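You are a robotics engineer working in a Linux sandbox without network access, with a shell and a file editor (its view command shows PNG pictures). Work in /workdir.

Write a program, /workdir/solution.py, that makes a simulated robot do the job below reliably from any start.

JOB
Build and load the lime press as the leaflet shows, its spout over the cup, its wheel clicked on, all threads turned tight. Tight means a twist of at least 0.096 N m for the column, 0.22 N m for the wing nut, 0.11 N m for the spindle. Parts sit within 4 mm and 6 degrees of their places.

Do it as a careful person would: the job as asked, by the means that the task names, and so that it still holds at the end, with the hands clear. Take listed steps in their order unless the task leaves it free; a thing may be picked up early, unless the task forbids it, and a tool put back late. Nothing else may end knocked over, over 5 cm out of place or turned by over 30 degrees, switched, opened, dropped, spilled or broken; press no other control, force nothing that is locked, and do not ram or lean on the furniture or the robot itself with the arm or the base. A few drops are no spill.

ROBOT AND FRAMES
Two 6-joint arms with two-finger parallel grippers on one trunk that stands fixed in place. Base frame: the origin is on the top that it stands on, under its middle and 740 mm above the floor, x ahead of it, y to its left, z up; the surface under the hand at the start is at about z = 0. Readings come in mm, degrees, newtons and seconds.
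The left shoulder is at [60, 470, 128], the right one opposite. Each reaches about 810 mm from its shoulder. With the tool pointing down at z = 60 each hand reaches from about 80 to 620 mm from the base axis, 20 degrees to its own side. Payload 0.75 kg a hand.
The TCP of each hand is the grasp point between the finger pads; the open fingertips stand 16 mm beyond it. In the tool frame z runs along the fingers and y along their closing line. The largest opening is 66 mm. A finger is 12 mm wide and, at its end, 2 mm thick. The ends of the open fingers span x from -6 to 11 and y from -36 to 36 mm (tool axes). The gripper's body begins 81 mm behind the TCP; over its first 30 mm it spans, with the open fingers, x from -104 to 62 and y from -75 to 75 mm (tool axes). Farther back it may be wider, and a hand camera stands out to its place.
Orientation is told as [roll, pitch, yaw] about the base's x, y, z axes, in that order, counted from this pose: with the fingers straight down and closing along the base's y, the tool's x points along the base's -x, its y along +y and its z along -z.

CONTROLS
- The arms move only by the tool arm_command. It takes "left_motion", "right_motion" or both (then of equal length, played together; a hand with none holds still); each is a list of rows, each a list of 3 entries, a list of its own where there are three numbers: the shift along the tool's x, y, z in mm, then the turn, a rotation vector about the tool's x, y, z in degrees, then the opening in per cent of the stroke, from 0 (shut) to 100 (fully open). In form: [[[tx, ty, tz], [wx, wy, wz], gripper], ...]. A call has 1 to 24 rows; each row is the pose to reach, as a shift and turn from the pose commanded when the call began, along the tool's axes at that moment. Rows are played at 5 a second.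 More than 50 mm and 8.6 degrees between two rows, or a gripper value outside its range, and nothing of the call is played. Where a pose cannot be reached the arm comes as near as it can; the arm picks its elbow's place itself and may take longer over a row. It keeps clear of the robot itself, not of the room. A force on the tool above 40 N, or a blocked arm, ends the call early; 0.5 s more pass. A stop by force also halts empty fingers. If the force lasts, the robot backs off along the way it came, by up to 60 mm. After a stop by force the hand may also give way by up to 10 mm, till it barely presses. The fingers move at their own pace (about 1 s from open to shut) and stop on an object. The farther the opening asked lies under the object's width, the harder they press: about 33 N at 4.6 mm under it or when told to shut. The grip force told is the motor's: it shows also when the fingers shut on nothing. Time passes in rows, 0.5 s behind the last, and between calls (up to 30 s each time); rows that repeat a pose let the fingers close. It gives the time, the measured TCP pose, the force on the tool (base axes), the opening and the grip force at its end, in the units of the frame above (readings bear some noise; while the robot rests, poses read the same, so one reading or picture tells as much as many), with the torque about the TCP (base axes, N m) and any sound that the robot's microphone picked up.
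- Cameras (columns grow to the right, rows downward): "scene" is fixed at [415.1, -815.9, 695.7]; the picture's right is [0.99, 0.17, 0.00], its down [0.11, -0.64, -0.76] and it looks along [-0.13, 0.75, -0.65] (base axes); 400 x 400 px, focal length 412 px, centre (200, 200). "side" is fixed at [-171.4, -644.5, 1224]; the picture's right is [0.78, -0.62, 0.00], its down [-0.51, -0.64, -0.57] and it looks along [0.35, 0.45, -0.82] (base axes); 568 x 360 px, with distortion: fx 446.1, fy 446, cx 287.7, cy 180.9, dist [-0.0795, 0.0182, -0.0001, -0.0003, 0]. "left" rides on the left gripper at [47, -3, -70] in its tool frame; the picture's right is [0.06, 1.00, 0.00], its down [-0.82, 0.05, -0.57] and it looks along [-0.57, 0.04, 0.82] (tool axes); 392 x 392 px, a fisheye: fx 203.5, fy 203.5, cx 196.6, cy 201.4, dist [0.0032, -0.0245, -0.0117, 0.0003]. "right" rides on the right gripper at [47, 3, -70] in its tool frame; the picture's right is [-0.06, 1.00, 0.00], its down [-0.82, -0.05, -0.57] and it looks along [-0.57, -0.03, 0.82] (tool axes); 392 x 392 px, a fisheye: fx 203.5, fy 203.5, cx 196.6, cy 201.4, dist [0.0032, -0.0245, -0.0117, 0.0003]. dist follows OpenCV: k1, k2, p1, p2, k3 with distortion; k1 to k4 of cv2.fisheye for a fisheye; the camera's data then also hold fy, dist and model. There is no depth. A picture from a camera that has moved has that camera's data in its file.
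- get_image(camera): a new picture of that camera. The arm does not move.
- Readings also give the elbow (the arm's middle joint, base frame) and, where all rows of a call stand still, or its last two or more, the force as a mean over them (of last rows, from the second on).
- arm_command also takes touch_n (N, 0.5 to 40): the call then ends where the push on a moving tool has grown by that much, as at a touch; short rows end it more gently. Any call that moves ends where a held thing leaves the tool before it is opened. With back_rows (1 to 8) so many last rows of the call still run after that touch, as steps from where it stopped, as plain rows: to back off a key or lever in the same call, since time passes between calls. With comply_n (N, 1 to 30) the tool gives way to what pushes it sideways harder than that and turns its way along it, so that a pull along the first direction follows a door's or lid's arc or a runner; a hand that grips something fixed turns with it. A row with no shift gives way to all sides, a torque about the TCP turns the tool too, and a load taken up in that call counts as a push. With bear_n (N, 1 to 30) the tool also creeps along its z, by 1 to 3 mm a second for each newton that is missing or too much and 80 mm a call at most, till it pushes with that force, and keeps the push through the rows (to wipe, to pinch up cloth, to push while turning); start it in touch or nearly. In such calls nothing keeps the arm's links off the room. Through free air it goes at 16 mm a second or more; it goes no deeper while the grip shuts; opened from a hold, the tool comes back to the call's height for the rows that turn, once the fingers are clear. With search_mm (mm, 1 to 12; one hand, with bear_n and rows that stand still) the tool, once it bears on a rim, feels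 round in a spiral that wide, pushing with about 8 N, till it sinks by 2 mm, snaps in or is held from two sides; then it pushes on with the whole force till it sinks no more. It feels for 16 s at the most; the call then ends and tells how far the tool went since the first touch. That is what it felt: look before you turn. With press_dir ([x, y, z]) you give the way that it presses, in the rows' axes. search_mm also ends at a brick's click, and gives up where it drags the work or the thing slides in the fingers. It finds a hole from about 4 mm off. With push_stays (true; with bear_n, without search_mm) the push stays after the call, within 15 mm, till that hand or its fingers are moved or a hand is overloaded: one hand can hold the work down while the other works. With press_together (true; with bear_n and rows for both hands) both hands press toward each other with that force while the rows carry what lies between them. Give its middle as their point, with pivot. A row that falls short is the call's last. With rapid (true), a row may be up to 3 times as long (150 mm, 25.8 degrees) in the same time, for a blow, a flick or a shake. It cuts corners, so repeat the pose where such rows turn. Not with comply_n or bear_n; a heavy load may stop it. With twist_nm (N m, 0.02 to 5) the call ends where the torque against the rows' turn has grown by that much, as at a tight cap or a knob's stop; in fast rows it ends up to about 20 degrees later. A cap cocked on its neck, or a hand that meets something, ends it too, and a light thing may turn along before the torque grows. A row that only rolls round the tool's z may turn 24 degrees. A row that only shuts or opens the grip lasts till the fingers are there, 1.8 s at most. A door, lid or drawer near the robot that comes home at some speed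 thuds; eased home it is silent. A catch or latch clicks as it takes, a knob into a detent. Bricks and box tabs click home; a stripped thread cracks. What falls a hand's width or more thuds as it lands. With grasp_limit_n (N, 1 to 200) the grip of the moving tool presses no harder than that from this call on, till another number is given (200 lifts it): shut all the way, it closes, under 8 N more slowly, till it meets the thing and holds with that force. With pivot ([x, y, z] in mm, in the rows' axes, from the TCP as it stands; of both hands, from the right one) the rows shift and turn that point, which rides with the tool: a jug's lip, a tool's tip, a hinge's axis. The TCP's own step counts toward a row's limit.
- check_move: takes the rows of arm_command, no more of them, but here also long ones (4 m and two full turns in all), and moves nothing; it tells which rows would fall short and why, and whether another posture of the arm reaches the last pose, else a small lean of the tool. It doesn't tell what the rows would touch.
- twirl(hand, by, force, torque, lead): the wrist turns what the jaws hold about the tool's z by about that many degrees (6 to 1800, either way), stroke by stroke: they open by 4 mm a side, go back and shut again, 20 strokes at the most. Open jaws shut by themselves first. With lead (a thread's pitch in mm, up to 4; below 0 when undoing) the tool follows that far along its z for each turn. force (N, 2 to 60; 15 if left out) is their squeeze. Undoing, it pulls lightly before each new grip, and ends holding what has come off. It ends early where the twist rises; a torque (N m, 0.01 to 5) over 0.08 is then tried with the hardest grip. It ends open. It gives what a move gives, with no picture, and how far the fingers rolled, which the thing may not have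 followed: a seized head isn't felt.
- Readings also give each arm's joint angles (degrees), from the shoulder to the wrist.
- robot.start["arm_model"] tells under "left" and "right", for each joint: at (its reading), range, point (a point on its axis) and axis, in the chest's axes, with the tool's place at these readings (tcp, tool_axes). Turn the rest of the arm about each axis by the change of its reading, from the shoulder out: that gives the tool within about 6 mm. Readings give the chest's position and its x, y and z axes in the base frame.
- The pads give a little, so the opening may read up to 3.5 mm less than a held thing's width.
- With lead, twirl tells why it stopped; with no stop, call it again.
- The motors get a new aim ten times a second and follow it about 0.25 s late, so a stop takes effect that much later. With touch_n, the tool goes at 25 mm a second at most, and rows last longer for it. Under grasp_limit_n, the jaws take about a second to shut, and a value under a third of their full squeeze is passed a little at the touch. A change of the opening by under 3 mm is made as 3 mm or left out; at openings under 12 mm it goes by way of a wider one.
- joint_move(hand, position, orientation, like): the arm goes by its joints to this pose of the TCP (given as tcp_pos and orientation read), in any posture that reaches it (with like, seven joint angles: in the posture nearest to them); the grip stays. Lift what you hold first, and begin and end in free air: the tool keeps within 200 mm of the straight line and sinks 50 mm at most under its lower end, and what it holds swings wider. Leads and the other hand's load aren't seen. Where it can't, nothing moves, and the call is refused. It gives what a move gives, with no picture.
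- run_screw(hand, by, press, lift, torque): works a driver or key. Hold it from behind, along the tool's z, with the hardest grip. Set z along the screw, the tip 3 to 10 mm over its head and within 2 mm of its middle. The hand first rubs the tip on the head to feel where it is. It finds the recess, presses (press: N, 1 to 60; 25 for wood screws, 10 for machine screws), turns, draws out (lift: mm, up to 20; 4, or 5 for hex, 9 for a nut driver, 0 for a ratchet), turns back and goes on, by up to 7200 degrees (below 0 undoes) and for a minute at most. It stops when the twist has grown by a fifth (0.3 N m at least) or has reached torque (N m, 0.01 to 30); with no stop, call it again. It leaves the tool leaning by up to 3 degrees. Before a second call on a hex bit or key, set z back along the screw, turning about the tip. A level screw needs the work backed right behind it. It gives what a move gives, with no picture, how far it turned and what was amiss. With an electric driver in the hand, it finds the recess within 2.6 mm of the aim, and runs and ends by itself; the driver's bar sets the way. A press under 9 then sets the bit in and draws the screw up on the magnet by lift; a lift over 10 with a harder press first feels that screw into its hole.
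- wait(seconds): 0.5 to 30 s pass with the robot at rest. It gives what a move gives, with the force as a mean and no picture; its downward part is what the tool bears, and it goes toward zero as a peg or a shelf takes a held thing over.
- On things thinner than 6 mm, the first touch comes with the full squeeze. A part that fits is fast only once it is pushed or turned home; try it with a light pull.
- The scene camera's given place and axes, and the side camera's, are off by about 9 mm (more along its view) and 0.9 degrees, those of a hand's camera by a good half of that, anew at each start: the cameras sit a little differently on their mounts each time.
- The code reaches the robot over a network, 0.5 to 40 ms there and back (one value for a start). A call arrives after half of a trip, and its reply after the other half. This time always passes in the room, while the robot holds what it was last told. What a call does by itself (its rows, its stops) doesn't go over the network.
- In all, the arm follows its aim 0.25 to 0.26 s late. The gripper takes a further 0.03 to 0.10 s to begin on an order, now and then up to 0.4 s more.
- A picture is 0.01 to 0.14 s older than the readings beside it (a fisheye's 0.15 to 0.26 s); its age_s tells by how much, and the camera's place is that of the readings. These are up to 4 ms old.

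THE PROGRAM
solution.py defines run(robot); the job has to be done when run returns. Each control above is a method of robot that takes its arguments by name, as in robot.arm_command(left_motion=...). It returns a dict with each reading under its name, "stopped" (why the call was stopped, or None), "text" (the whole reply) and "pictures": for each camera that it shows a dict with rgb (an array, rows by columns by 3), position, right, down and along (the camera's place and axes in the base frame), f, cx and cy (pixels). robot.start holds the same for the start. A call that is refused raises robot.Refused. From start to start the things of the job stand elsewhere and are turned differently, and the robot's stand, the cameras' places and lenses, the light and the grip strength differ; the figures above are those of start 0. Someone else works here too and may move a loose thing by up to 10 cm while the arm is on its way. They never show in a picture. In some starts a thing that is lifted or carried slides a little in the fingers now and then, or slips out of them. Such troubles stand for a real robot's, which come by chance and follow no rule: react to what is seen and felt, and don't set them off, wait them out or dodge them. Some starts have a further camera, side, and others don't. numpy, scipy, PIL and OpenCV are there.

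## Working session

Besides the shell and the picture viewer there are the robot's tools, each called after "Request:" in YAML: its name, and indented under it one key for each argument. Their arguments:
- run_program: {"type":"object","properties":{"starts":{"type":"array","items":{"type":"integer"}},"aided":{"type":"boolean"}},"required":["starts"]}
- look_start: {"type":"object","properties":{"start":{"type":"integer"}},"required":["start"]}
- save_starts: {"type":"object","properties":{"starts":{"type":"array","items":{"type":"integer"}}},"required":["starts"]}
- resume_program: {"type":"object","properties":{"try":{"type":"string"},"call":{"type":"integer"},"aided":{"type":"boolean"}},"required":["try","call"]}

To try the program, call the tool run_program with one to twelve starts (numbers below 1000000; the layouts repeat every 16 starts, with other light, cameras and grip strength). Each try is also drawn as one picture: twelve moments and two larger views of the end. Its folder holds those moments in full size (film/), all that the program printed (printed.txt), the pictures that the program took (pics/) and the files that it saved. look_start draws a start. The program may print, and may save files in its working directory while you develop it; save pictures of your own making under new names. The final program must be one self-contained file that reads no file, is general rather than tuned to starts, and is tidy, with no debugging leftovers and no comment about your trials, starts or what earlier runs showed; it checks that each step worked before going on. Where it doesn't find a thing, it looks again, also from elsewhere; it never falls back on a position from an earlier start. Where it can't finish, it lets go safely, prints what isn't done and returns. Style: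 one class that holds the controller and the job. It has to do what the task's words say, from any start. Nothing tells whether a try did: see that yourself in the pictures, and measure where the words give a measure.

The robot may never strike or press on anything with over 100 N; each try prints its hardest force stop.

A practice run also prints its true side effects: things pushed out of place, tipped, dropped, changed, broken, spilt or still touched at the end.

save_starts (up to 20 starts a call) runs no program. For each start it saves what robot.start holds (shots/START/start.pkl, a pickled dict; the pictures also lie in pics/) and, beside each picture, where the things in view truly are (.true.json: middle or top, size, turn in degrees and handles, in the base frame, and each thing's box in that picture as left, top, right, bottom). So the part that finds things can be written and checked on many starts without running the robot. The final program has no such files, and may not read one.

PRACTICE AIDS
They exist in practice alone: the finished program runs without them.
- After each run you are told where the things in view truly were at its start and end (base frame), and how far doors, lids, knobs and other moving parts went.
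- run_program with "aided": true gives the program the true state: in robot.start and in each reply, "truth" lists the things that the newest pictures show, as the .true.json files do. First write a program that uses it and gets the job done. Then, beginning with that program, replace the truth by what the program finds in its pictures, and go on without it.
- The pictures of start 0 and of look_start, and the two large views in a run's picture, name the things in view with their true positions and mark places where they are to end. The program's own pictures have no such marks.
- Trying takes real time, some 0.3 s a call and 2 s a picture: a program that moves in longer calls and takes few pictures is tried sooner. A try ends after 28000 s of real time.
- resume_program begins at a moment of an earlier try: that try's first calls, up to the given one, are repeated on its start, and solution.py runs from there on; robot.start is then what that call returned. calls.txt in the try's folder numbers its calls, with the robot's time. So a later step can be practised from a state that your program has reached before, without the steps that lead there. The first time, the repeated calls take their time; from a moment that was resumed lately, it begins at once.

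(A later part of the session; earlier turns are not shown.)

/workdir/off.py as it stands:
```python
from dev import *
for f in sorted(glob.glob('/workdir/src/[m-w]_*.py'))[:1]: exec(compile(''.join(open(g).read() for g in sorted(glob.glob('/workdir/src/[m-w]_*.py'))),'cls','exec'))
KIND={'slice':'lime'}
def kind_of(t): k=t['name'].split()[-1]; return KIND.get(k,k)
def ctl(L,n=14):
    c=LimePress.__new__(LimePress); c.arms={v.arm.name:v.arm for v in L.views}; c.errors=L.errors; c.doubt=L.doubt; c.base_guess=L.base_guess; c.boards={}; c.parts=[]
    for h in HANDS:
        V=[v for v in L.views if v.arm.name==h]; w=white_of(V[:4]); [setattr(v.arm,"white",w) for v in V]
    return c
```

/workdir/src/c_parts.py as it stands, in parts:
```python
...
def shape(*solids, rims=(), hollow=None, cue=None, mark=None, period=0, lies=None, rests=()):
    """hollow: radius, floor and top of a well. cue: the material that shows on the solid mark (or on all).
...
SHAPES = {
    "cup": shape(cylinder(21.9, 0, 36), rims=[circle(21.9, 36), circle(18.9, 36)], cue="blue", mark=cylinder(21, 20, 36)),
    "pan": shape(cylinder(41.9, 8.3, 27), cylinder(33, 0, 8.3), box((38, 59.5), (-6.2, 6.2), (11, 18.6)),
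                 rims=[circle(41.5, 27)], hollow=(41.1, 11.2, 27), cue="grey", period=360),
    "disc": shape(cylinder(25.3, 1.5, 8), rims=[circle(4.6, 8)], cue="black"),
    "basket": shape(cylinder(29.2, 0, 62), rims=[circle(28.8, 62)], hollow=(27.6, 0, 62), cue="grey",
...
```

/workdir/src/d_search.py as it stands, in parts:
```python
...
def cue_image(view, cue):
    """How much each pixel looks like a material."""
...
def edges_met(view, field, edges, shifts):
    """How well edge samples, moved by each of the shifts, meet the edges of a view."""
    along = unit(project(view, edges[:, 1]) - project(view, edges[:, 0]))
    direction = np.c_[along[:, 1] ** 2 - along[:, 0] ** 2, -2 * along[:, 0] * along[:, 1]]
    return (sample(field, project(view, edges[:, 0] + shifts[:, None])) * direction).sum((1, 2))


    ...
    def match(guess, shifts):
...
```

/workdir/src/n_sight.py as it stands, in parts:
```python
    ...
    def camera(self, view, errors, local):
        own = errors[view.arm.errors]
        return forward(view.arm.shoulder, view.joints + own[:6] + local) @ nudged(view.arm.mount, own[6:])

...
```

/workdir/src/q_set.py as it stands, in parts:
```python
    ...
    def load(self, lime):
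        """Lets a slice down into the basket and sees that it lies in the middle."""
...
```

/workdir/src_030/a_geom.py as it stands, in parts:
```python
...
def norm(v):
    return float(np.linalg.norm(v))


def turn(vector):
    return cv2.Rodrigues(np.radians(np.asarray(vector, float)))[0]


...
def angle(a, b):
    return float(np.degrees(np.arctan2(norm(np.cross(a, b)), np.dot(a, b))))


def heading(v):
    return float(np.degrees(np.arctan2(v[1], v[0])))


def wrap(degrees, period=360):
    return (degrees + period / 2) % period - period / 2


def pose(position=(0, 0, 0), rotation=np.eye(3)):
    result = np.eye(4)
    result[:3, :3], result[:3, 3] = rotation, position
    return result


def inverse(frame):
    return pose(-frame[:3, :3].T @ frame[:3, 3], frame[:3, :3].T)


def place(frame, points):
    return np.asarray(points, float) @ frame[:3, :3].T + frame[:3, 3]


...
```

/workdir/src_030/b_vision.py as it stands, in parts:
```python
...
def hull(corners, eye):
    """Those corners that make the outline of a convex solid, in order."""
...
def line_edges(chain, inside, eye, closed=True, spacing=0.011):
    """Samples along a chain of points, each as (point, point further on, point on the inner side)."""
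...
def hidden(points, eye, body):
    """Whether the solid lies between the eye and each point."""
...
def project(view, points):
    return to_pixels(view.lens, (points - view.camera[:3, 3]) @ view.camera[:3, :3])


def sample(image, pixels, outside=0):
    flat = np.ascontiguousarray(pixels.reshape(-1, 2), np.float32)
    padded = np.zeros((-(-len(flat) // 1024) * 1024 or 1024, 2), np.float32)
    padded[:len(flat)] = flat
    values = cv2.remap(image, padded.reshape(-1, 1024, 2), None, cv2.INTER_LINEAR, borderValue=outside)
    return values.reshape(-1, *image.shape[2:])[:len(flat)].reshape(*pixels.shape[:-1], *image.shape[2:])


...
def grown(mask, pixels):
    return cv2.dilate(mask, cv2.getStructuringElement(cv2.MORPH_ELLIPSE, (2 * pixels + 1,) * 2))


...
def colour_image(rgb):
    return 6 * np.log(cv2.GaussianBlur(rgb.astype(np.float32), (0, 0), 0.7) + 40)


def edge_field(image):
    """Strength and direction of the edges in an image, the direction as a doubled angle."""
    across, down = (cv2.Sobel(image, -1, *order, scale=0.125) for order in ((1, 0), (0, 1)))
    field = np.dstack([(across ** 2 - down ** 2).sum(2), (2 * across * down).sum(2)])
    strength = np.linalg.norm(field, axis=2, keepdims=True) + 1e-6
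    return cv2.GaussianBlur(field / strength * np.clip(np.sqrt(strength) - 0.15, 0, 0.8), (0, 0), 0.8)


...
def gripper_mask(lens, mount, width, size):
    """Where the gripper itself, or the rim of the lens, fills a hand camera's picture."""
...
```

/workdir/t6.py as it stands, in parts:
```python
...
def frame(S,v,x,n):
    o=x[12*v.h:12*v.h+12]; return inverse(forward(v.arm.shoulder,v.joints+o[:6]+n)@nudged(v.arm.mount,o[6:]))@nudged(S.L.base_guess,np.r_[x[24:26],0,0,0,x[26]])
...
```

View /workdir/v/s.png

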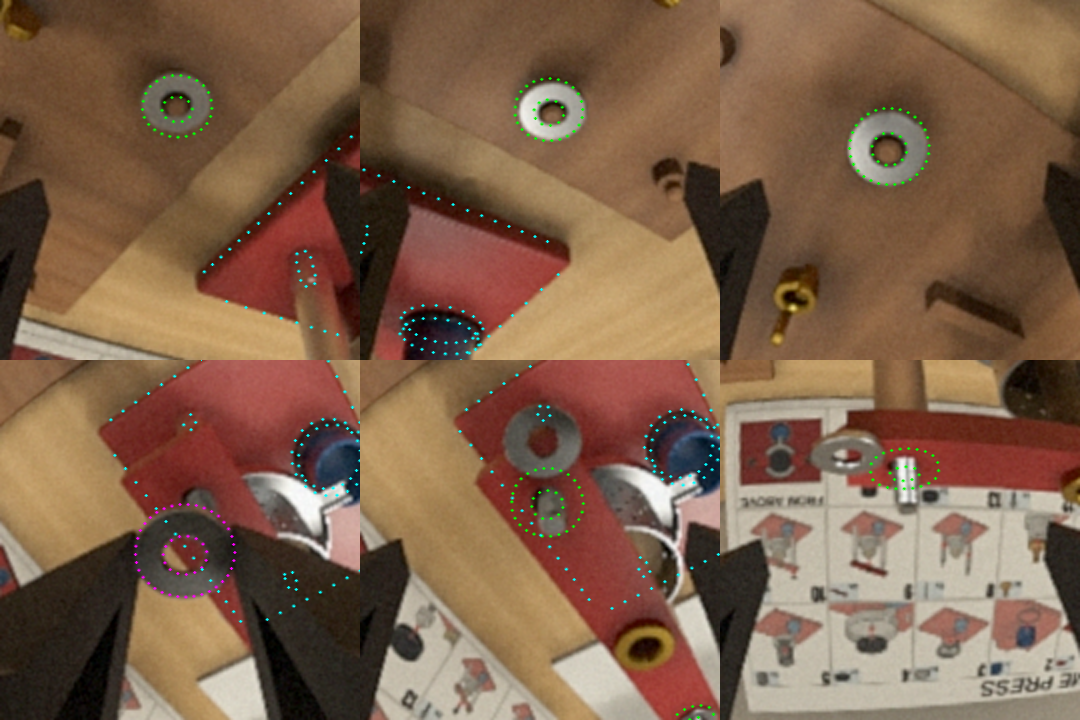

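```bash
cd /workdir && python3 - <<'E'
import glob,re,collections,numpy as np
np.set_printoptions(precision=1,suppress=True,linewidth=220)
D=collections.defaultdict(list)
for f in sorted(glob.glob('runs/031_start*/printed.txt')):
    kind=None
    for l in open(f):
        m=re.match(r'  plan (\w+) (\w+) lean (\S+) w (\S+)',l)
        if m: kind=m[1]; rec=dict(s=f.split('/')[1][9:],lean=m[3],w=m[4],hold=None,pokes=[]); D[kind].append(rec)
        m=re.match(r'  hold (\S+) (\d+) \[(.*)\]',l)
        if m and kind: rec['hold']=(m[1],np.array(m[3].split(),float))
        m=re.match(r'  poke \[(.*?)\] at \[(.*?)\] reached (\S+) of (\S+) \[(.*)\]',l)
        if m and kind: rec['pokes'].append('%.1f/%.0f'%(float(m[3])-float(m[4]),float(m[5].split(',')[2])))
for k in ('washer','nut','column','spindle','crossbar','wheel','disc','pan'):
    print(k)
    for r in D[k]:
        if r['hold'] is not None: print('  s%s l%s w%s'%(r['s'],r['lean'],r['w']),r['hold'][0],r['hold'][1][[0,1,2,4]],' '.join(r['pokes'][:14]))
E
```

```text
washer
  s0 l20 w22 0.75 [-0.  -0.2  1.  -0.7] -6.5/2
  s0 l0 w22 0.56 [-0.5 -0.3  0.6  0.4] 1.2/7 0.4/7 -6.0/2
  s10 l10 w22 0.77 [0.1 0.  0.4 0.3] -7.8/1
  s10 l0 w22 0.64 [-0.   0.1 -0.9 -0.2] -7.8/2
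  s13 l38 w22 0.62 [-0.  -0.   0.9  1. ] -6.3/2
  s13 l10 w22 0.73 [ 0.6  0.2  0.2 -0.8] -5.6/1
  s14 l20 w22 0.50 [ 0.2  0.1  0.3 -0.8] -0.7/5 0.1/6 -9.9/1
  s14 l0 w22 0.61 [ 0.3 -0.1  2.4  1.1] -7.9/1
  s2 l20 w22 0.68 [-0.3  0.   1.1 -0.1] -1.1/4 -1.3/6 -10.3/2
  s2 l0 w22 0.68 [-2.4 -0.1  2.6  2.5] -3.4/10
  s3 l38 w22 0.62 [-0.7  0.   0.5  2. ] 0.2/8 -0.2/8 0.4/6 -9.5/2
  s3 l10 w22 0.59 [0.1 0.2 0.4 0. ] -7.4/1
  s4 l10 w22 0.63 [-0.4 -0.   1.5  1.3] -5.8/2
  s4 l20 w22 0.57 [ 0.8  0.2 -0.5 -1.9] 2.4/6 2.2/7 2.5/7 1.6/7 -6.2/2
  s6 l30 w22 0.54 [ 0.5  0.   0.3 -0.1] -0.5/10 -1.6/9 -6.4/2
  s6 l10 w22 0.60 [-0.2  0.1 -2.  -1.8] -8.1/1
nut
  s10 l56 w39 0.88 [-0.4  0.2 -0.   0.5] -5.8/4
  s10 l0 w39 0.72 [-0.6  0.   0.6 -0.1] -3.2/1
  s13 l38 w39 0.91 [-1.1 -0.   1.2 -0.8] -5.5/1
  s13 l10 w39 0.77 [0.4 0.  2.  1.3] -6.0/4
  s14 l20 w15.6 0.76 [ 0.2 -0.4  0.7  0.8] -5.2/0
  s14 l10 w39 0.73 [ 0.6 -0.3  0.6  1.7] 2.8/16 -0.9/12
  s14 l90 w39 0.73 [-0.5 -1.   1.4 -3.6] 3.0/10 1.0/8 -3.9/6
  s3 l38 w39 0.82 [-0.2  0.1  1.2  1. ] -0.7/3 -5.6/3
  s3 l10 w15.6 0.74 [ 0.4  0.3 -0.5  1.6] 2.1/7 2.8/8 2.8/8 2.5/8 -4.0/3
  s4 l46 w39 0.87 [-0.9 -0.2  1.3 -0. ] -5.2/2
  s4 l-90 w39 0.54 [-0.5 -0.2  1.3 -0.9] 1.4/7 1.4/7 -2.5/3 0.0/5 1.4/5 1.7/6 1.6/7 -1.1/5 -2.7/2 -2.2/5 -0.4/4 0.8/6 1.0/6 1.8/5
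  s6 l75 w38 0.66 [-0.8 -0.3  1.1  0.2] -4.6/2
  s6 l10 w15.6 0.79 [ 0.   0.   0.3 -0.2] -4.5/4
column
  s0 l20 w19.2 0.62 [0.6 1.2 1.6 0.3] -7.8/0
  s0 l0 w19.2 0.74 [-0.2 -0.6 -1.4  0. ] -3.9/1
  s10 l10 w19.2 0.55 [-0.7  0.3  0.1  0.2] -5.9/-0
  s10 l0 w19.2 0.80 [-0.8 -0.3 -0.  -0.3] -7.1/0
  s13 l30 w19.2 0.59 [-1.2  1.8  0.  -0.2] 0.5/5 -4.9/-1
  s13 l0 w19.2 0.76 [ 0.6  1.  -0.1  0.2] -8.9/0
  s14 l10 w19.2 0.60 [-0.9 -0.2  1.4  0.4] -3.1/1
  s14 l0 w19.2 0.77 [ 0.7 -0.2  0.3  0.6] -4.1/0
  s2 l20 w19.2 0.59 [-1.7 -1.   1.5  0.1] -4.2/1
  s2 l0 w19.2 0.70 [ 1.9 -0.7 -0.7  0.3] -6.4/1
  s3 l30 w19.2 0.57 [-4.3 -0.6  0.5 -1. ] -8.4/-0
  s3 l0 w19.2 0.65 [ 1.4 -0.5 -0.5  1.2] -3.8/0
  s4 l46 w19.2 0.58 [ 0.7  0.3 -0.2  1.2] 1.7/6 1.4/8 1.7/7 1.7/6 -3.8/0
  s4 l0 w19.2 0.77 [-1.1 -1.8 -1.7  0.3] -5.0/1
  s4 l10 w19.2 0.71 [-0.3  0.3 -0.1  0.4] -1.7/-1 0.5/5 -8.0/1
  s6 l30 w19.2 0.56 [-3.   0.9  1.1 -0.4] -4.4/-0
  s6 l0 w19.2 0.72 [-1.5 -0.7 -4.  -0.6] -6.9/0
spindle
  s10 l30 w28 0.83 [0.6 0.1 1.4 0.5] 0.1/6 -1.7/9
  s13 l75 w28 0.56 [-5.2  0.2  5.5  3.3] 5.6/14 5.5/17 5.3/18 5.2/18 4.9/18 4.7/20 4.8/21 4.3/20
  s13 l-64 w28 0.53 [-0.9 -1.1  0.6 -0.7] -0.2/9 -2.5/7
  s3 l64 w28 0.70 [ 0.5 -0.2 -8.9 -1.1] 2.4/8 -0.1/9
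  s6 l46 w28 0.87 [-0.3 -0.2 -1.   1.7] 1.1/6 -1.2/8
  s6 l-56 w28 0.51 [-1.6 -0.6 -1.7 -0.6] 1.0/9 -1.1/8
crossbar
  s0 l10 w30 0.83 [-0.6 -0.   0.9  0.1] -6.0/0
  s10 l0 w30 0.80 [-0.3 -0.   0.1 -0.1] -9.0/-0
  s13 l20 w30 0.82 [-0.3 -0.   0.9  0.3] -9.3/1
  s14 l0 w30 0.72 [ 0.5 -0.  -0.2  1.1] 0.8/8 0.7/7 0.5/6 0.5/7 0.3/8 0.3/7 0.5/7 -5.5/0
  s2 l0 w30 0.78 [-0.5 -0.   0.5 -0.2] -4.6/0
  s3 l20 w30 0.81 [-0.2 -0.1  1.8  0.5] 0.8/5 1.1/6 -7.6/0
  s4 l30 w30 0.73 [-1.1  0.   0.7 -0.1] -13.1/1
  s6 l20 w30 0.84 [-0.4 -0.   0.7  0.2] -6.2/1
wheel
  s10 l10 w56 0.93 [ 0.   0.1 -0.6 -0.1] -5.7/2
  s13 l30 w56 0.95 [-0.1 -0.  -0.2  0.4] -3.2/3
  s3 l30 w56 0.84 [-0.1 -0.2 -0.   0.7] -8.2/1
  s6 l30 w56 0.88 [ 0.3  0.  -0.1  0.9] -10.7/4
disc
  s0 l0 w50.6 0.71 [-0.1  0.2 -1.2 -2.9] -6.3/1
  s10 l-30 w50.6 0.85 [ 0.1 -0.1  0.2  1.1] -4.5/9
  s11 l0 w50.6 0.74 [-0.1  0.1 -0.2 -2. ] -2.8/6 -7.1/7
  s13 l0 w50.6 0.62 [ 0.2  0.2 -0.4 -1. ] -7.1/3
  s14 l20 w50.6 0.54 [-0.2 -0.1 -0.7 -1.5] -1.4/8 -5.9/4
  s2 l10 w50.6 0.68 [-1.6  0.1 -0.2 -3.9] -5.6/1
  s3 l0 w50.6 0.61 [ 0.4  0.2 -0.8 -2.7] -6.6/0
  s4 l0 w50.6 0.45 [-0.1 -0.2  0.6  0.2] -5.2/4
  s6 l0 w50.6 0.62 [-0.1  0.2 -0.4 -3.6] -5.8/3
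pan
  s0 l0 w1.6 0.72 [ 0.5  0.5 -0.6 -0.3] -7.7/-0
  s10 l20 w1.6 0.71 [ 0.4  1.2 -0.7 -0.8] -6.5/-1
  s11 l0 w1.6 0.66 [-1.1  0.2  0.2 -1.7] -9.1/1
  s13 l0 w1.6 0.51 [ 2.3  0.7 -0.2 -1.3] -4.3/0
  s14 l20 w1.6 0.51 [ 0.5 -0.1  6.1 -5.6] -3.9/-1
  s14 l0 w1.6 0.51 [ 0.   1.   0.5 -2.2] -5.9/2
  s14 l0 w1.6 0.57 [ 1.6 -0.3  0.8  1. ] -7.2/-0
  s14 l0 w1.6 0.61 [-1.3 -0.7 -2.6  1.1] -6.3/2
  s2 l0 w1.6 0.64 [ 0.4  0.9 -0.6 -1.2] -6.0/1
  s3 l0 w1.6 0.50 [ 0.3  0.2 -0.8 -2.4] -7.2/0
  s4 l0 w1.6 0.52 [-0.  -0.8 -0.9 -0.7] -7.2/-2
  s6 l0 w1.6 0.61 [ 0.6  0.3  0.5 -2.1] -6.0/-1
```

```bash
cd /workdir && grep -n "pan" runs/031_start14/printed.txt | cut -c1-170 | head -24; python3 show.py 031_start14 | tr '|' '\n' | sed -n 7,42p | tr '\n' '|'; python3 show.py 031_start14 25 26 27 28 29 30 31 32 kinds=pan half=120 k=1 cols=4
```

```text
11:  measure pan [493.6 300.6  19.8] [0.09, 0.18, 0.98] support 0.58 colour 0.85
12:  plan pan left lean 20 w 1.6 cost 9
17:  inspect pan 0.71 0.65 [0.8 1.1] [  1.3   0.6  -0.6   0.6 121.4]
18:the pan does not sit in its place.
19:  measure pan [378.3 -79.7  66.1] [-0.01, -0.0, 1.0] support 0.55 colour 0.66
20:  inspect pan 0.52 0.53 [-0.9  0.6] [  1.    1.2  -1.2   0.5 120.9]
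21:  measure pan [377.7 -79.6  66.6] [-0.02, 0.0, 1.0] support 0.46 colour 0.53
22:  plan pan right lean 0 w 1.6 cost 1
27:  inspect pan 0.53 0.56 [-1.2 -0.4] [  1.3   1.6  -1.6   0.7 160.3]
28:the pan does not sit in its place.
29:  measure pan [378.3 -80.8  66. ] [-0.03, -0.0, 1.0] support 0.55 colour 0.76
30:  inspect pan 0.54 0.55 [ 0.2 -0.6] [  0.6   0.5  -0.5   1.7 160.1]
31:  measure pan [378.3 -80.3  66.2] [-0.02, 0.0, 1.0] support 0.61 colour 0.79
32:  plan pan right lean 0 w 1.6 cost 4
37:  inspect pan 0.48 0.50 [-0.2 -0.6] [ 0.6  1.7 -1.7  0.3 61.3]
38:the pan does not sit in its place.
39:  measure pan [377.5 -80.8  67.4] [-0.01, -0.0, 1.0] support 0.53 colour 0.68
40:  inspect pan 0.56 0.58 [-1.1 -0.2] [ 1.1  1.6 -1.6  0.8 64.9]
41:  measure pan [378.4 -80.2  65.7] [-0.03, -0.01, 1.0] support 0.55 colour 0.67
42:  plan pan right lean 0 w 1.6 cost 3
47:  inspect pan 0.62 0.62 [0.6 0.6] [ 0.8  0.5 -0.5  0.3  0.8]
48:TRUE pan ([15.0, 0.0, 66.0], -90.0, 0) [([355.0, -80.0, 30.0], -90.0, 0)]
49:== mark 274 t=362 wall=389 pan
 26 l look_at  n100 | 27 l look_at  n103 | 28 l grasp  n106 | 29 l sight_site pan n117 | 30 l two_views  n129 | 31 l look_at  n132 | 34 r look_at  n145 | 35 r look_at  n148 | 36 r look_at  n151 | 37 r look_at  n154 | 38 r grasp  n157 | 39 r sight_site pan n165 | 40 r two_views  n177 | 41 r look_at  n180 | 44 r look_at  n192 | 45 r look_at  n195 | 46 r look_at  n198 | 47 r look_at  n201 | 48 r grasp  n204 | 49 r sight_site pan n213 | 50 r two_views  n224 | 51 r look_at  n227 | 54 r look_at  n239 | 55 r look_at  n242 | 56 r look_at  n245 | 57 r look_at  n248 | 58 r grasp  n251 | 59 r sight_site pan n259 | 60 r two_views  n271 | 61 r look_at  n274 | 62 l look_at  n278 | 63 l look_at  n281 | 64 l grasp  n284 | 65 l sight_site disc n294 | 66 l two_views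  n314 | 67 l look_at  n317 |
```

View /workdir/v/s.png

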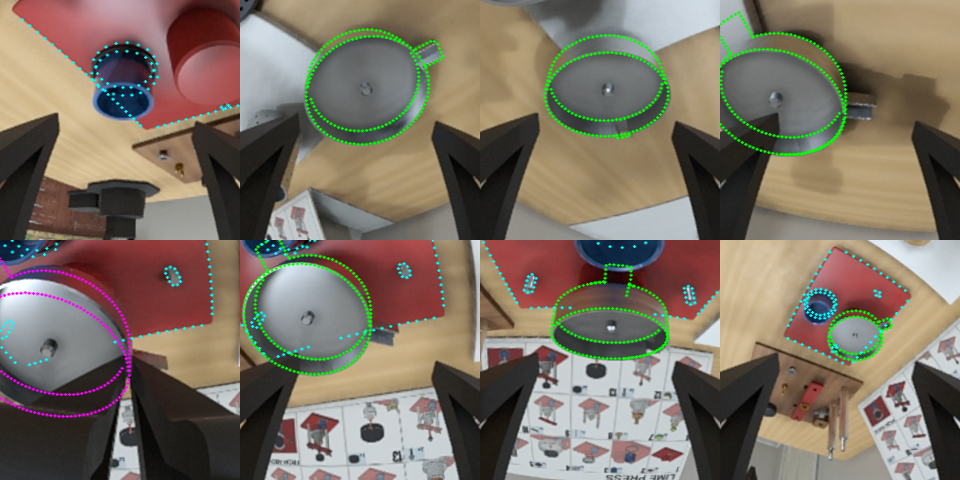

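```bash
cd /workdir && cat > t40.py <<'E'
from off import *
import os
sets=[]
for run in sorted(glob.glob('runs/03[01]_start*')):
    run=run[5:]
    try: L=pickle.load(open(f'runs/{run}/log.pkl','rb'))
    except Exception as e: continue
    V=L.views
    for i in range(14,min(len(V)-2,70)):
        v,w=V[i],V[i+1]
        f=[f for k,f in w.parts if k=='pan'][0]
        if f is None or w.tag!='look_at' or v.tag not in('look_at','two_views') or V[i+2].tag=='look_at' and v.tag=='look_at' and V[i-1].tag=='look_at' and 0: continue
        if v.tag=='look_at' and V[i-1].tag=='two_views': continue
        px=project(w,place(f,SHAPES['pan'].middle)[None])[0]; d=norm(w.camera[:3,3]-f[:3,3])
        px2=project(v,place(f,SHAPES['pan'].middle)[None])[0]
        if norm(px-[196,140])>22 or d>260 or (v.tag=='look_at' and norm(px2-[196,140])>22): continue
        later=[f for k,f in V[i+2].parts if k=='pan'][0]
        if later is None: continue
        # stop once the disc has been fitted
        disc=[f for k,f in w.parts if k=='disc'][0]
        if disc is not None and norm((disc-f)[:2,3])<20: continue
        T=w.truth; T=T['things'] if isinstance(T,dict) else T
        t=[t for t in (T or []) if 'pan' in t['name']]
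        if not t: continue
        sets.append(Data(run=run,i=i,views=[v,w],frame=later,yaw=t[0]['yaw'],tilt=t[0]['tilt'],tag=v.tag))
pickle.dump(sets,open('v/pansets.pkl','wb'))
for s in sets: print(s.run,s.i,s.tag,s.yaw,s.tilt,'est %.0f'%wrap(heading(s.frame[:3,0])-s.yaw),end=' | ')
E
python3 t40.py
```

```text
030_start0 26 look_at -123.0 16 est -89 | 030_start0 30 two_views -93.0 0 est -89 | 030_start1 26 look_at -152.0 11 est -87 | 030_start1 30 two_views -90.0 0 est -89 | 030_start10 26 look_at -72.0 16 est -89 | 030_start10 31 two_views -102.0 0 est -91 | 030_start10 33 look_at -102.0 0 est -91 | 030_start10 37 two_views -89.0 0 est -91 | 030_start12 26 look_at 24.0 0 est -89 | 030_start12 30 two_views -89.0 0 est -91 | 030_start14 26 look_at 164.0 12 est -89 | 030_start14 30 two_views -90.0 0 est -89 | 030_start3 26 look_at -29.0 0 est -90 | 030_start3 30 two_views -91.0 0 est -89 | 030_start4 26 look_at -110.0 1 est -90 | 030_start4 30 two_views -89.0 0 est -93 | 030_start5 26 look_at 178.0 0 est -90 | 030_start5 30 two_views -91.0 0 est -93 | 031_start0 26 look_at -123.0 16 est -89 | 031_start0 30 two_views -90.0 0 est -89 | 031_start10 26 look_at -72.0 16 est -90 | 031_start10 30 two_views -90.0 0 est -91 | 031_start11 26 look_at -46.0 0 est -90 | 031_start11 30 two_views -91.0 0 est -90 | 031_start13 28 look_at -86.0 0 est -89 | 031_start13 32 two_views -94.0 0 est -89 | 031_start14 26 look_at 164.0 12 est 22 | 031_start14 30 two_views 149.0 0 est -90 | 031_start14 34 look_at 149.0 0 est -90 | 031_start14 35 look_at 149.0 0 est -90 | 031_start14 36 look_at 149.0 0 est 67 | 031_start14 40 two_views 110.0 0 est -90 | 031_start14 44 look_at 110.0 0 est -90 | 031_start14 45 look_at 110.0 0 est -90 | 031_start14 46 look_at 110.0 0 est -28 | 031_start14 50 two_views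 -152.0 0 est -89 | 031_start14 54 look_at -152.0 0 est -93 | 031_start14 55 look_at -152.0 0 est -93 | 031_start14 56 look_at -152.0 0 est -92 | 031_start14 60 two_views -90.0 0 est -89 | 031_start2 26 look_at 146.0 0 est -90 | 031_start2 30 two_views -91.0 0 est -90 | 031_start3 26 look_at -29.0 0 est -91 | 031_start3 30 two_views -91.0 0 est -89 | 031_start4 29 look_at -110.0 1 est -91 | 031_start4 33 two_views -91.0 0 est -92 | 031_start6 29 look_at -25.0 15 est -88 | 031_start6 33 two_views -91.0 0 est -89 | 
```

```bash
cd /workdir && cat > t41.py <<'E'
from off import *
sets=pickle.load(open('v/pansets.pkl','rb')); form=SHAPES['pan']
def prof(frame,views):
    yaws=np.arange(0,360,3.); S=np.zeros((len(views),len(yaws))); N=S.copy(); C=S.copy(); M=S.copy()
    for k,view in enumerate(views):
        field = edge_field(view.image) * (view.blocked == 0)[..., None]; cue=cue_image(view,'steel')
        for index,yaw in enumerate(yaws):
            guess=frame @ pose(rotation=turn(Z * yaw))
            eye = place(inverse(guess), view.camera[:3, 3])
            edges = line_edges(hull(form.solids[2].corners, eye), form.solids[2].centre, eye, spacing=0.006)
            edges = place(guess, edges[~hidden(edges[:, 0], eye, form.solids[0])])
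            if len(edges):
                S[k,index]=edges_met(view, field, edges, np.array([[0,0,0],[.7,0,0],[-.7,0,0],[0,.7,0],[0,-.7,0.]])).max(); N[k,index]=(sample(view.blocked,project(view,edges[:,0]),1)==0).sum()
    return yaws,S,N
for s in sets:
    if s.run=='031_start14' and s.i in(35,45,55): continue
    for v in s.views: v.image=colour_image(v.rgb); v.blocked=grown(gripper_mask(v.lens,v.mount,v.width,v.rgb.shape[:2]),3)
    f=s.frame@pose(rotation=turn(Z*wrap(s.yaw-90-heading(s.frame[:3,0]))))
    y,S,N=prof(f,s.views); t=S.sum(0); near=abs(wrap(y))<7; far=abs(wrap(y))>20
    a=np.argmax(t*near); b=np.argmax(t*far)
    print(s.run,s.i,s.tag[:4],'true %.0f (%s of %s)'%(t[a],S[:,a].round(),N[:,a]),'false %.0f of %d at %d'%(t[b],N[:,b].sum(),y[b]),'elev',[round(90-angle(v.camera[:3,3]-f[:3,3],Z)) for v in s.views],'<<<' if t[b]>0.75*t[a] else '')
E
python3 t41.py
```

```text
030_start0 26 look true 44 ([29. 15.] of [58. 44.]) false 28 of 116 at 33 elev [59, 61] 
030_start0 30 two_ true 46 ([17. 30.] of [53. 60.]) false 15 of 118 at 333 elev [67, 44] 
030_start1 26 look true 23 ([17.  6.] of [59. 16.]) false 27 of 116 at 66 elev [60, 63] <<<
030_start1 30 two_ true 46 ([32. 14.] of [62. 55.]) false 12 of 119 at 330 elev [68, 32] 
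030_start10 26 look true 69 ([29. 40.] of [66. 69.]) false 16 of 96 at 66 elev [62, 61] 
030_start10 31 two_ true 67 ([29. 38.] of [65. 73.]) false 11 of 144 at 291 elev [51, 47] 
030_start10 33 look true 19 ([18.  1.] of [59. 16.]) false 12 of 66 at 339 elev [63, 46] 
030_start10 37 two_ true 48 ([10. 38.] of [46. 63.]) false 11 of 120 at 30 elev [67, 61] 
030_start12 26 look true 15 ([-1. 16.] of [23. 58.]) false 3 of 116 at 228 elev [60, 61] 
030_start12 30 two_ true 40 ([11. 30.] of [45. 59.]) false 8 of 117 at 327 elev [66, 61] 
030_start14 26 look true 35 ([ 5. 30.] of [27. 59.]) false 7 of 115 at 105 elev [62, 60] 
030_start14 30 two_ true 59 ([30. 29.] of [68. 61.]) false 11 of 26 at 129 elev [51, 32] 
030_start3 26 look true 34 ([ 2. 32.] of [25. 62.]) false 7 of 96 at 204 elev [61, 61] 
030_start3 30 two_ true 47 ([ 8. 39.] of [41. 65.]) false 10 of 118 at 330 elev [67, 60] 
030_start4 26 look true 42 ([30. 13.] of [63. 53.]) false 14 of 88 at 111 elev [59, 61] 
030_start4 30 two_ true 70 ([42. 28.] of [71. 59.]) false 13 of 120 at 24 elev [64, 46] 
030_start5 26 look true 18 ([17.  1.] of [68. 32.]) false 2 of 86 at 195 elev [62, 62] 
030_start5 30 two_ true 42 ([ 8. 34.] of [55. 63.]) false 7 of 55 at 105 elev [66, 63] 
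031_start0 26 look true 40 ([28. 12.] of [58. 43.]) false 28 of 115 at 33 elev [59, 61] 
031_start0 30 two_ true 51 ([25. 26.] of [59. 63.]) false 13 of 120 at 318 elev [67, 32] 
031_start10 26 look true 47 ([33. 14.] of [67. 42.]) false 15 of 118 at 264 elev [61, 62] 
031_start10 30 two_ true 61 ([28. 33.] of [65. 73.]) false 10 of 55 at 81 elev [51, 34] 
031_start11 26 look true 33 ([ 3. 30.] of [26. 61.]) false 14 of 84 at 51 elev [59, 60] 
031_start11 30 two_ true 39 ([17. 22.] of [52. 61.]) false 8 of 56 at 102 elev [69, 59] 
031_start13 28 look true 35 ([16. 19.] of [51. 58.]) false 5 of 78 at 93 elev [60, 60] 
031_start13 32 two_ true 41 ([15. 26.] of [51. 53.]) false 8 of 110 at 336 elev [68, 62] 
031_start14 26 look true 13 ([13. -0.] of [52. 16.]) false 23 of 125 at 111 elev [60, 61] <<<
031_start14 30 two_ true 25 ([19.  6.] of [58. 17.]) false 11 of 116 at 42 elev [59, 33] 
031_start14 34 look true 15 ([ 2. 13.] of [25. 43.]) false 8 of 121 at 222 elev [61, 59] 
031_start14 36 look true 8 ([1. 8.] of [30. 28.]) false 18 of 120 at 159 elev [58, 59] <<<
031_start14 40 two_ true 27 ([11. 16.] of [34. 39.]) false 13 of 121 at 195 elev [64, 58] 
031_start14 44 look true 23 ([ 9. 14.] of [28. 26.]) false 9 of 82 at 57 elev [60, 59] 
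031_start14 46 look true 9 ([9. 1.] of [30. 16.]) false 11 of 75 at 63 elev [58, 45] <<<
031_start14 50 two_ true 11 ([6. 4.] of [37. 30.]) false 6 of 121 at 168 elev [65, 59] 
031_start14 54 look true 37 ([ 4. 33.] of [26. 64.]) false 11 of 79 at 324 elev [58, 59] 
031_start14 56 look true 35 ([33.  2.] of [63. 26.]) false 13 of 78 at 324 elev [59, 58] 
031_start14 60 two_ true 35 ([ 2. 32.] of [32. 65.]) false 14 of 63 at 336 elev [64, 43] 
031_start2 26 look true 23 ([21.  1.] of [58. 23.]) false 8 of 87 at 222 elev [59, 60] 
031_start2 30 two_ true 49 ([24. 26.] of [62. 68.]) false 17 of 135 at 330 elev [66, 45] 
031_start3 26 look true 33 ([ 4. 29.] of [32. 62.]) false 9 of 86 at 27 elev [61, 61] 
031_start3 30 two_ true 42 ([ 9. 33.] of [43. 61.]) false 7 of 117 at 330 elev [67, 61] 
031_start4 29 look true 36 ([24. 12.] of [63. 55.]) false 12 of 89 at 108 elev [60, 61] 
031_start4 33 two_ true 68 ([40. 28.] of [65. 60.]) false 11 of 98 at 255 elev [65, 47] 
031_start6 29 look true 34 ([ 6. 28.] of [19. 64.]) false 12 of 89 at 30 elev [61, 63] 
031_start6 33 two_ true 39 ([16. 23.] of [51. 63.]) false 9 of 119 at 333 elev [69, 60] 
```

```bash
cd /workdir && awk '/mark 916/,0' runs/031_start14/printed.txt | grep -v "stroke" | cut -c1-175 | head -75
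```

```text
== mark 916 t=1224 wall=1278 washer
  measure nut [ 274.  -329.2   23.5] [-0.0, 0.0, 1.0] support 0.71 colour 0.90
  plan nut right lean 20 w 15.6 cost 11
  last look 0.74 0.82 [ 0.4  0.  -0.4 -0.1 -0.3 -0.2] [ 0.2  0.   0.  -0.   0.1 -0.1]
  grasp [-0.4  0.7 -0.7 -0.2  0.1  0.3] w 14.8 f 33.0 [-0.4, -0.9, 4.0]
  hold 0.76 79 [ 0.2 -0.4  0.7  0.7  0.8 -0.4]
  poke [0. 0.] at [-0.4 -0.1 16.9] reached 8.8 of 14.0 [3.4, 7.1, 0.3]
  wind nut right lean 7.5 start -5 friction 0.03
  missed 35.0 [-0.9  0.7 -3.1]
  missed 34.7 [-0.7 -0.5 -4.3]
  missed 38.1 [-1.9 -1.5  5.9]
  missed 33.9 [-0.1  0.9 -8.7]
  [1011 1342s] right hand out of reach, approached as far as the arm can: row 4 (row 4: the arm is stretched; short by 8.0 mm and 1.0 degrees)
the nut is not on its thread.
  measure nut [379.2  -8.2 183. ] [-0.0, -0.0, 1.0] support 0.31 colour 0.47
  measure nut [451.4  97.1  13.6] [0.16, 0.19, 0.97] support 0.21 colour 0.31
  measure nut [443.8  82.1  33.5] [-0.04, -0.02, 1.0] support 0.21 colour 0.28
  measure nut [ -37.5 -191.2    9.4] [0.27, 0.01, 0.96] support 0.03 colour 0.00
  measure nut [  22.1 -338.    36.4] [-0.22, 0.18, 0.96] support 0.33 colour 0.02
  measure nut [ -36.8 -196.5   29.2] [0.26, 0.0, 0.96] support 0.02 colour 0.00
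  measure nut [  26.4 -348.1   32.8] [0.0, -0.0, 1.0] support 0.29 colour 0.03
  measure nut [  19.9 -366.    20.2] [0.17, 0.19, 0.97] support 0.32 colour 0.02
  measure nut [-59.4 170.6   8.6] [0.22, 0.2, 0.95] support 0.13 colour 0.00
  measure nut [-44.6 180.1  37.1] [-0.0, -0.0, 1.0] support 0.07 colour 0.00
  measure nut [ 295.5 -566.9    8.8] [0.51, -0.86, 0.03] support 0.00 colour 0.00
  measure nut [ 345.7 -484.4   29. ] [1.0, 0.03, -0.08] support 0.29 colour 0.07
  measure nut [ 353.2 -483.2   34.9] [-0.16, -0.18, 0.97] support 0.28 colour 0.03
  measure nut [ 288.9 -531.4   27.8] [0.0, -0.26, 0.97] support 0.00 colour 0.00
  measure nut [ 381.  -395.7   32.8] [0.17, -0.19, 0.97] support 0.26 colour 0.06
  measure nut [ 387.3 -472.5   33.2] [-0.0, -0.0, 1.0] support 0.21 colour 0.03
  measure nut [ 292.9 -555.2   11.2] [0.0, 0.0, 1.0] support 0.00 colour 0.00
  measure nut [ 359.5 -471.1   27.2] [0.0, -0.0, 1.0] support 0.23 colour 0.02
  measure nut [ 320.5 -571.    18.6] [-0.18, -0.18, 0.97] support 0.00 colour 0.00
  measure nut [ 334.4 -324.9   23.7] [0.0, -0.0, 1.0] support 0.74 colour 0.90
  measure nut [ 334.3 -325.    23.8] [0.0, 0.0, 1.0] support 0.76 colour 0.91
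  plan nut right lean 10 w 39 cost 32
  last look 0.66 0.58 [ 0.   0.1 -0.1  0.1  0.1 -0.2] [ 0.1  0.1 -0.2  0.   0.  -0.1]
  grasp [ 0.7  0.3  1.4  0.2 -0.3 -0.2] w 38.1 f 32.7 [0.9, 0.6, 0.4]
  hold 0.73 90 [ 0.6 -0.3  0.6  0.7  1.7 -0.9]
  poke [0. 0.] at [-1.   1.  16.9] reached 16.8 of 14.0 [0.0, 3.6, 15.8]
  poke [1.3 0.7] at [-0.2  2.4 16.7] reached 13.1 of 14.0 [-1.8, 2.9, 11.6]
  [1228 1608s] stopped in row 3 (right hand): the held thing left the tool
the nut has slipped out of the fingers.
  measure nut [376.6  -8.4 188.9] [-0.0, -0.0, 1.0] support 0.62 colour 0.73
  inspect nut 0.63 0.67 [-0.7  1.3] [ 1.5 -0.   0.   0.   0. ]
  wind nut right lean 7.7 start -134 friction 0.03
  [1337 1772s] stopped in row 13 (right hand): the torque grew by the amount asked
  tight [0.21, 0.28, 0.24, 0.15, 0.14, 0.11, 0.11, 0.16, 0.13, 0.21, 0.19, 0.16, 0.16, 0.28, 0.35] w 15.1 ([22.0, 70.0, 181.0], -140.0, 0)
TRUE nut ([22.0, 70.0, 181.0], -140.0, 0) [([356.0, -80.0, 30.0], -90.0, 0)]
== mark 1356 t=1788 wall=1943 nut
  measure nut [ 327.2 -327.     3. ] [-0.0, 0.0, 1.0] support 0.01 colour 0.00
  measure nut [ 325.7 -248.5   18.9] [-0.0, -0.0, 1.0] support 0.26 colour 0.07
  measure nut [ 399.8 -297.    12.8] [-0.16, -0.23, 0.96] support 0.63 colour 0.08
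  measure nut [ 400.9 -295.6   10.2] [-0.0, -0.0, 1.0] support 0.47 colour 0.03
  measure nut [ 508.6 -404.     3.8] [-0.0, 0.0, 1.0] support 0.45 colour 0.00
  measure nut [ 402.9 -292.7   15.1] [-0.01, 0.01, 1.0] support 0.50 colour 0.09
  measure nut [ 640.2 -470.3    5.8] [0.0, -0.0, 1.0] support 0.15 colour 0.01
  measure nut [ 396.9 -302.4   23.4] [0.0, -0.39, 0.92] support 0.23 colour 0.03
  measure nut [ 156.3 -146.8    7.8] [-0.32, -0.95, 0.02] support 0.79 colour 0.86
  plan nut right lean 0 w 9.6 cost 5
  last look 0.72 0.69 [-0.1 -0.2  0.2  0.4 -0.3 -0.5] [-0.3 -0.1 -0.3  0.1 -0.1 -0.2]
  grasp [ 0.2 -0.   0.5 -0.2 -0.  -0.1] w 9.8 f 33.1 [-0.6, 0.3, -0.3]
  measure nut [ 274.5 -345.9   19.8] [-0.42, 0.91, 0.04] support 0.58 colour 0.98
  plan nut right lean -15 w 9.6 cost 5
  last look 0.61 0.71 [ 0.1 -0.2  0.2  0.5  0.3  0.6] [ 0.1 -0.   0.   0.1  0.1  0.3]
  grasp [-0.1 -0.4 -1.7 -0.1  0.3 -0.2] w 9.8 f 33.0 [0.6, 0.8, 8.0]
  measure nut [ 273.8 -338.7   11.5] [-0.49, -0.87, 0.0] support 0.11 colour 0.04
  measure nut [ 258.6 -318.1   11.8] [-0.8, 0.55, -0.24] support 0.51 colour 0.76
  measure nut [ 259.3 -320.9   18.1] [-0.58, 0.65, -0.49] support 0.71 colour 0.94
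  plan nut right lean 90 w 39 cost 40
  last look 0.69 0.81 [-0.3 -0.1  0.2 -0.5 -0.1  0.8] [-0.3 -0.2 -0.7 -0.   0.   0.5]
  grasp [-0.5 -0.2  1.6 -0.  -0.3  0. ] w 38.1 f 32.7 [-5.9, -0.6, 15.2]
  hold 0.73 98 [-0.5 -1.   1.4  0.8 -3.6 -2.6]
  bar 0.38 252 [ 2.1 -7.5  0.8 -0. ]
  poke [0. 0.] at [ 0.3 -0.4 17.4] reached 17.0 of 14.0 [-0.1, -2.2, 10.3]
```

```bash
cd /workdir && awk '/mark 956/,0' runs/031_start4/printed.txt | cut -c1-175 | sed -n '18,75p'
```

```text
  stroke 2 gone 179 left 5.7 M 0.08 w 14.8 [-1.9  0.9  0.3] ([23.0, 70.0, 187.0], -8.0, 0)
  stroke 3 gone 179 left 5.0 M 0.08 w 14.8 [-2.5  0.8 -1.2] ([23.0, 70.0, 187.0], 173.0, 0)
  stroke 4 gone 179 left 4.4 M 0.11 w 14.8 [-2.8  1.2  1.7] ([22.0, 69.0, 186.0], -5.0, 0)
  stroke 5 gone 179 left 3.8 M 0.10 w 14.8 [-0.6  0.4 -1.3] ([22.0, 69.0, 185.0], 176.0, 0)
  stroke 6 gone 180 left 3.2 M 0.10 w 14.8 [-1.5  1.1 -0. ] ([21.8, 70.4, 185.0], -4.0, 0)
  stroke 7 gone 180 left 2.5 M 0.11 w 14.8 [ 1.1  0.5 -1.4] ([21.8, 70.4, 184.0], 176.0, 0)
  stroke 8 gone 179 left 1.9 M 0.10 w 14.8 [-1.2  0.1 -1. ] ([21.8, 70.4, 183.0], -3.0, 0)
  stroke 9 gone 179 left 1.3 M 0.05 w 14.8 [-1.6  0.3 -0.8] ([21.8, 70.4, 183.0], 178.0, 0)
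  stroke 10 gone 179 left 0.7 M 0.12 w 14.8 [-2.2  0.2 -1.7] ([21.8, 70.4, 182.0], -2.0, 0)
  stroke 11 gone 180 left 0.0 M 0.10 w 14.8 [-2.   0.2 -1.5] ([21.8, 70.4, 182.0], 178.0, 0)
  [1198 1533s] stopped in row 9 (left hand): the torque grew by the amount asked
  stroke 12 gone 87 left 0.0 M -0.10 w 14.8 [-1.5 -1.2 -0. ] ([21.8, 70.4, 181.0], 92.0, 0)
  tight [0.16, 0.22, 0.18, 0.1, 0.25, 0.29, 0.34] w 14.8 ([21.8, 70.4, 181.0], 83.0, 0)
TRUE nut ([21.8, 70.4, 181.0], 83.0, 0) [([357.0, 71.0, 30.0], -91.0, 0)]
== mark 1216 t=1554 wall=1745 nut
  measure nut [ 389.1 -500.2    8.5] [1.0, -0.07, 0.01] support 0.62 colour 0.99
  plan nut right lean 0 w 9.6 cost 8
  last look 0.60 0.75 [-0.  -0.8  0.3  0.5  0.1 -0.4] [ 0.  -0.5 -0.7  0.1  0.  -0.4]
  grasp [-0.2  0.3  0.2  0.   0.2 -0.1] w 9.8 f 32.7 [-1.9, 1.2, -0.3]
  measure nut [ 389.1 -498.3    8.1] [1.0, -0.06, -0.0] support 0.62 colour 0.98
  plan nut right lean 0 w 9.6 cost 8
  last look 0.66 0.84 [-0.1 -0.6 -0.5  0.4  0.  -0.1] [-0.2 -0.3 -0.5  0.1  0.  -0.1]
  grasp [-0.4 -0.3 -0.6 -0.3  0.2  0.1] w 9.8 f 32.8 [1.7, -1.5, -1.1]
  measure nut [ 387.7 -499.4    8.1] [1.0, -0.02, 0.0] support 0.67 colour 0.98
  plan nut right lean 56 w 38 cost 66
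  last look 0.66 0.71 [ 0.2  0.  -0.5 -0.1 -0.  -0.3] [ 0.   0.2 -0.6  0.  -0.  -0.2]
  grasp [ 0.8 -0.2  0.2 -0.2 -0.5 -0.1] w 0.0 f 25.3 [3.4, -1.2, 9.5]
the nut is not in the fingers.
  measure nut [ 382.9 -498.5    6.5] [0.3, 0.95, 0.06] support 0.22 colour 0.49
  measure nut [ 365.9 -508.     7.5] [0.48, -0.88, -0.01] support 0.60 colour 0.98
  measure nut [ 365.9 -507.8    7.9] [0.48, -0.88, 0.01] support 0.71 colour 0.98
  plan nut right lean -15 w 9.6 cost 10
  last look 0.73 0.78 [ 0.3  0.1  0.3 -0.   0.1 -0.2] [ 0.2 -0.1  0.4 -0.   0.  -0.1]
  grasp [-0.2  0.4 -0.3 -0.1  0.1  0.2] w 9.8 f 33.0 [0.3, -0.2, 8.1]
  measure nut [ 388.2 -497.2    8.6] [0.99, -0.12, 0.0] support 0.64 colour 0.99
  plan nut right lean 0 w 9.6 cost 8
  last look 0.70 0.80 [ 0.3 -0.1 -0.2  0.1 -0.1  1. ] [ 0.1  0.2 -0.   0.  -0.   0.2]
  grasp [-0.7 -0.3 -0.8  0.1 -0.2 -0. ] w 9.8 f 33.3 [-0.5, 0.5, 2.8]
  measure nut [ 388.5 -500.     8. ] [1.0, -0.05, 0.02] support 0.66 colour 0.99
  plan nut right lean 75 w 38 cost 72
  last look 0.73 0.85 [-0.1 -0.   0.1 -0.  -0.3 -0.1] [-0.1 -0.1 -0.1  0.  -0.  -0.1]
  grasp [ 0.3 -0.4 -1.3 -0.   0.1  0.1] w 2.3 f 32.8 [1.3, -4.0, 10.8]
the nut is not in the fingers.
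  measure nut [ 382.3 -504.4    9.5] [-0.67, 0.74, 0.02] support 0.01 colour 0.00
  measure nut [ 348.  -482.6    3.1] [-0.74, 0.67, -0.0] support 0.54 colour 0.88
  measure nut [ 347.8 -483.4    5.9] [-0.75, 0.65, -0.12] support 0.52 colour 0.92
  plan nut right lean -90 w 39 cost 33
  last look 0.52 0.49 [ 0.1 -0.  -0.2 -0.1 -0.2 -0.4] [ 0.  -0.   0.1 -0.  -0.  -0.2]
  grasp [-0.2 -0.1 -0.2  0.  -0.  -0.1] w 38.2 f 32.9 [1.0, -0.8, 0.5]
  hold 0.58 89 [-0.5 -0.2 -2.1 -0.3 -3.   0.5]
  poke [0. 0.] at [-1.2  0.5 16. ] reached 15.4 of 14.0 [-0.9, 0.8, 7.4]
  poke [1.3 0.7] at [ 0.1  0.7 17.9] reached 15.4 of 14.0 [1.0, 1.7, 7.4]
  poke [0.  1.5] at [ 0.2  1.6 18.2] reached 11.5 of 14.0 [0.8, 1.2, 3.1]
  poke [-1.3  0.7] at [-0.9  0.8 14.3] reached 14.0 of 14.0 [1.4, 2.6, 5.0]
  poke [-1.3 -0.8] at [-1.3 -1.2 18. ] reached 15.4 of 14.0 [1.3, 0.7, 4.9]
  poke [-0.  -1.5] at [ 0.2 -1.9 17.8] reached 15.7 of 14.0 [-1.6, -0.4, 6.0]
  poke [ 1.3 -0.8] at [ 1.2 -0.4 16.1] reached 15.6 of 14.0 [0.7, 1.5, 7.4]
  poke [1.5 2.6] at [ 1.6  3.  17.4] reached 12.9 of 14.0 [-0.6, -0.2, 4.7]
```

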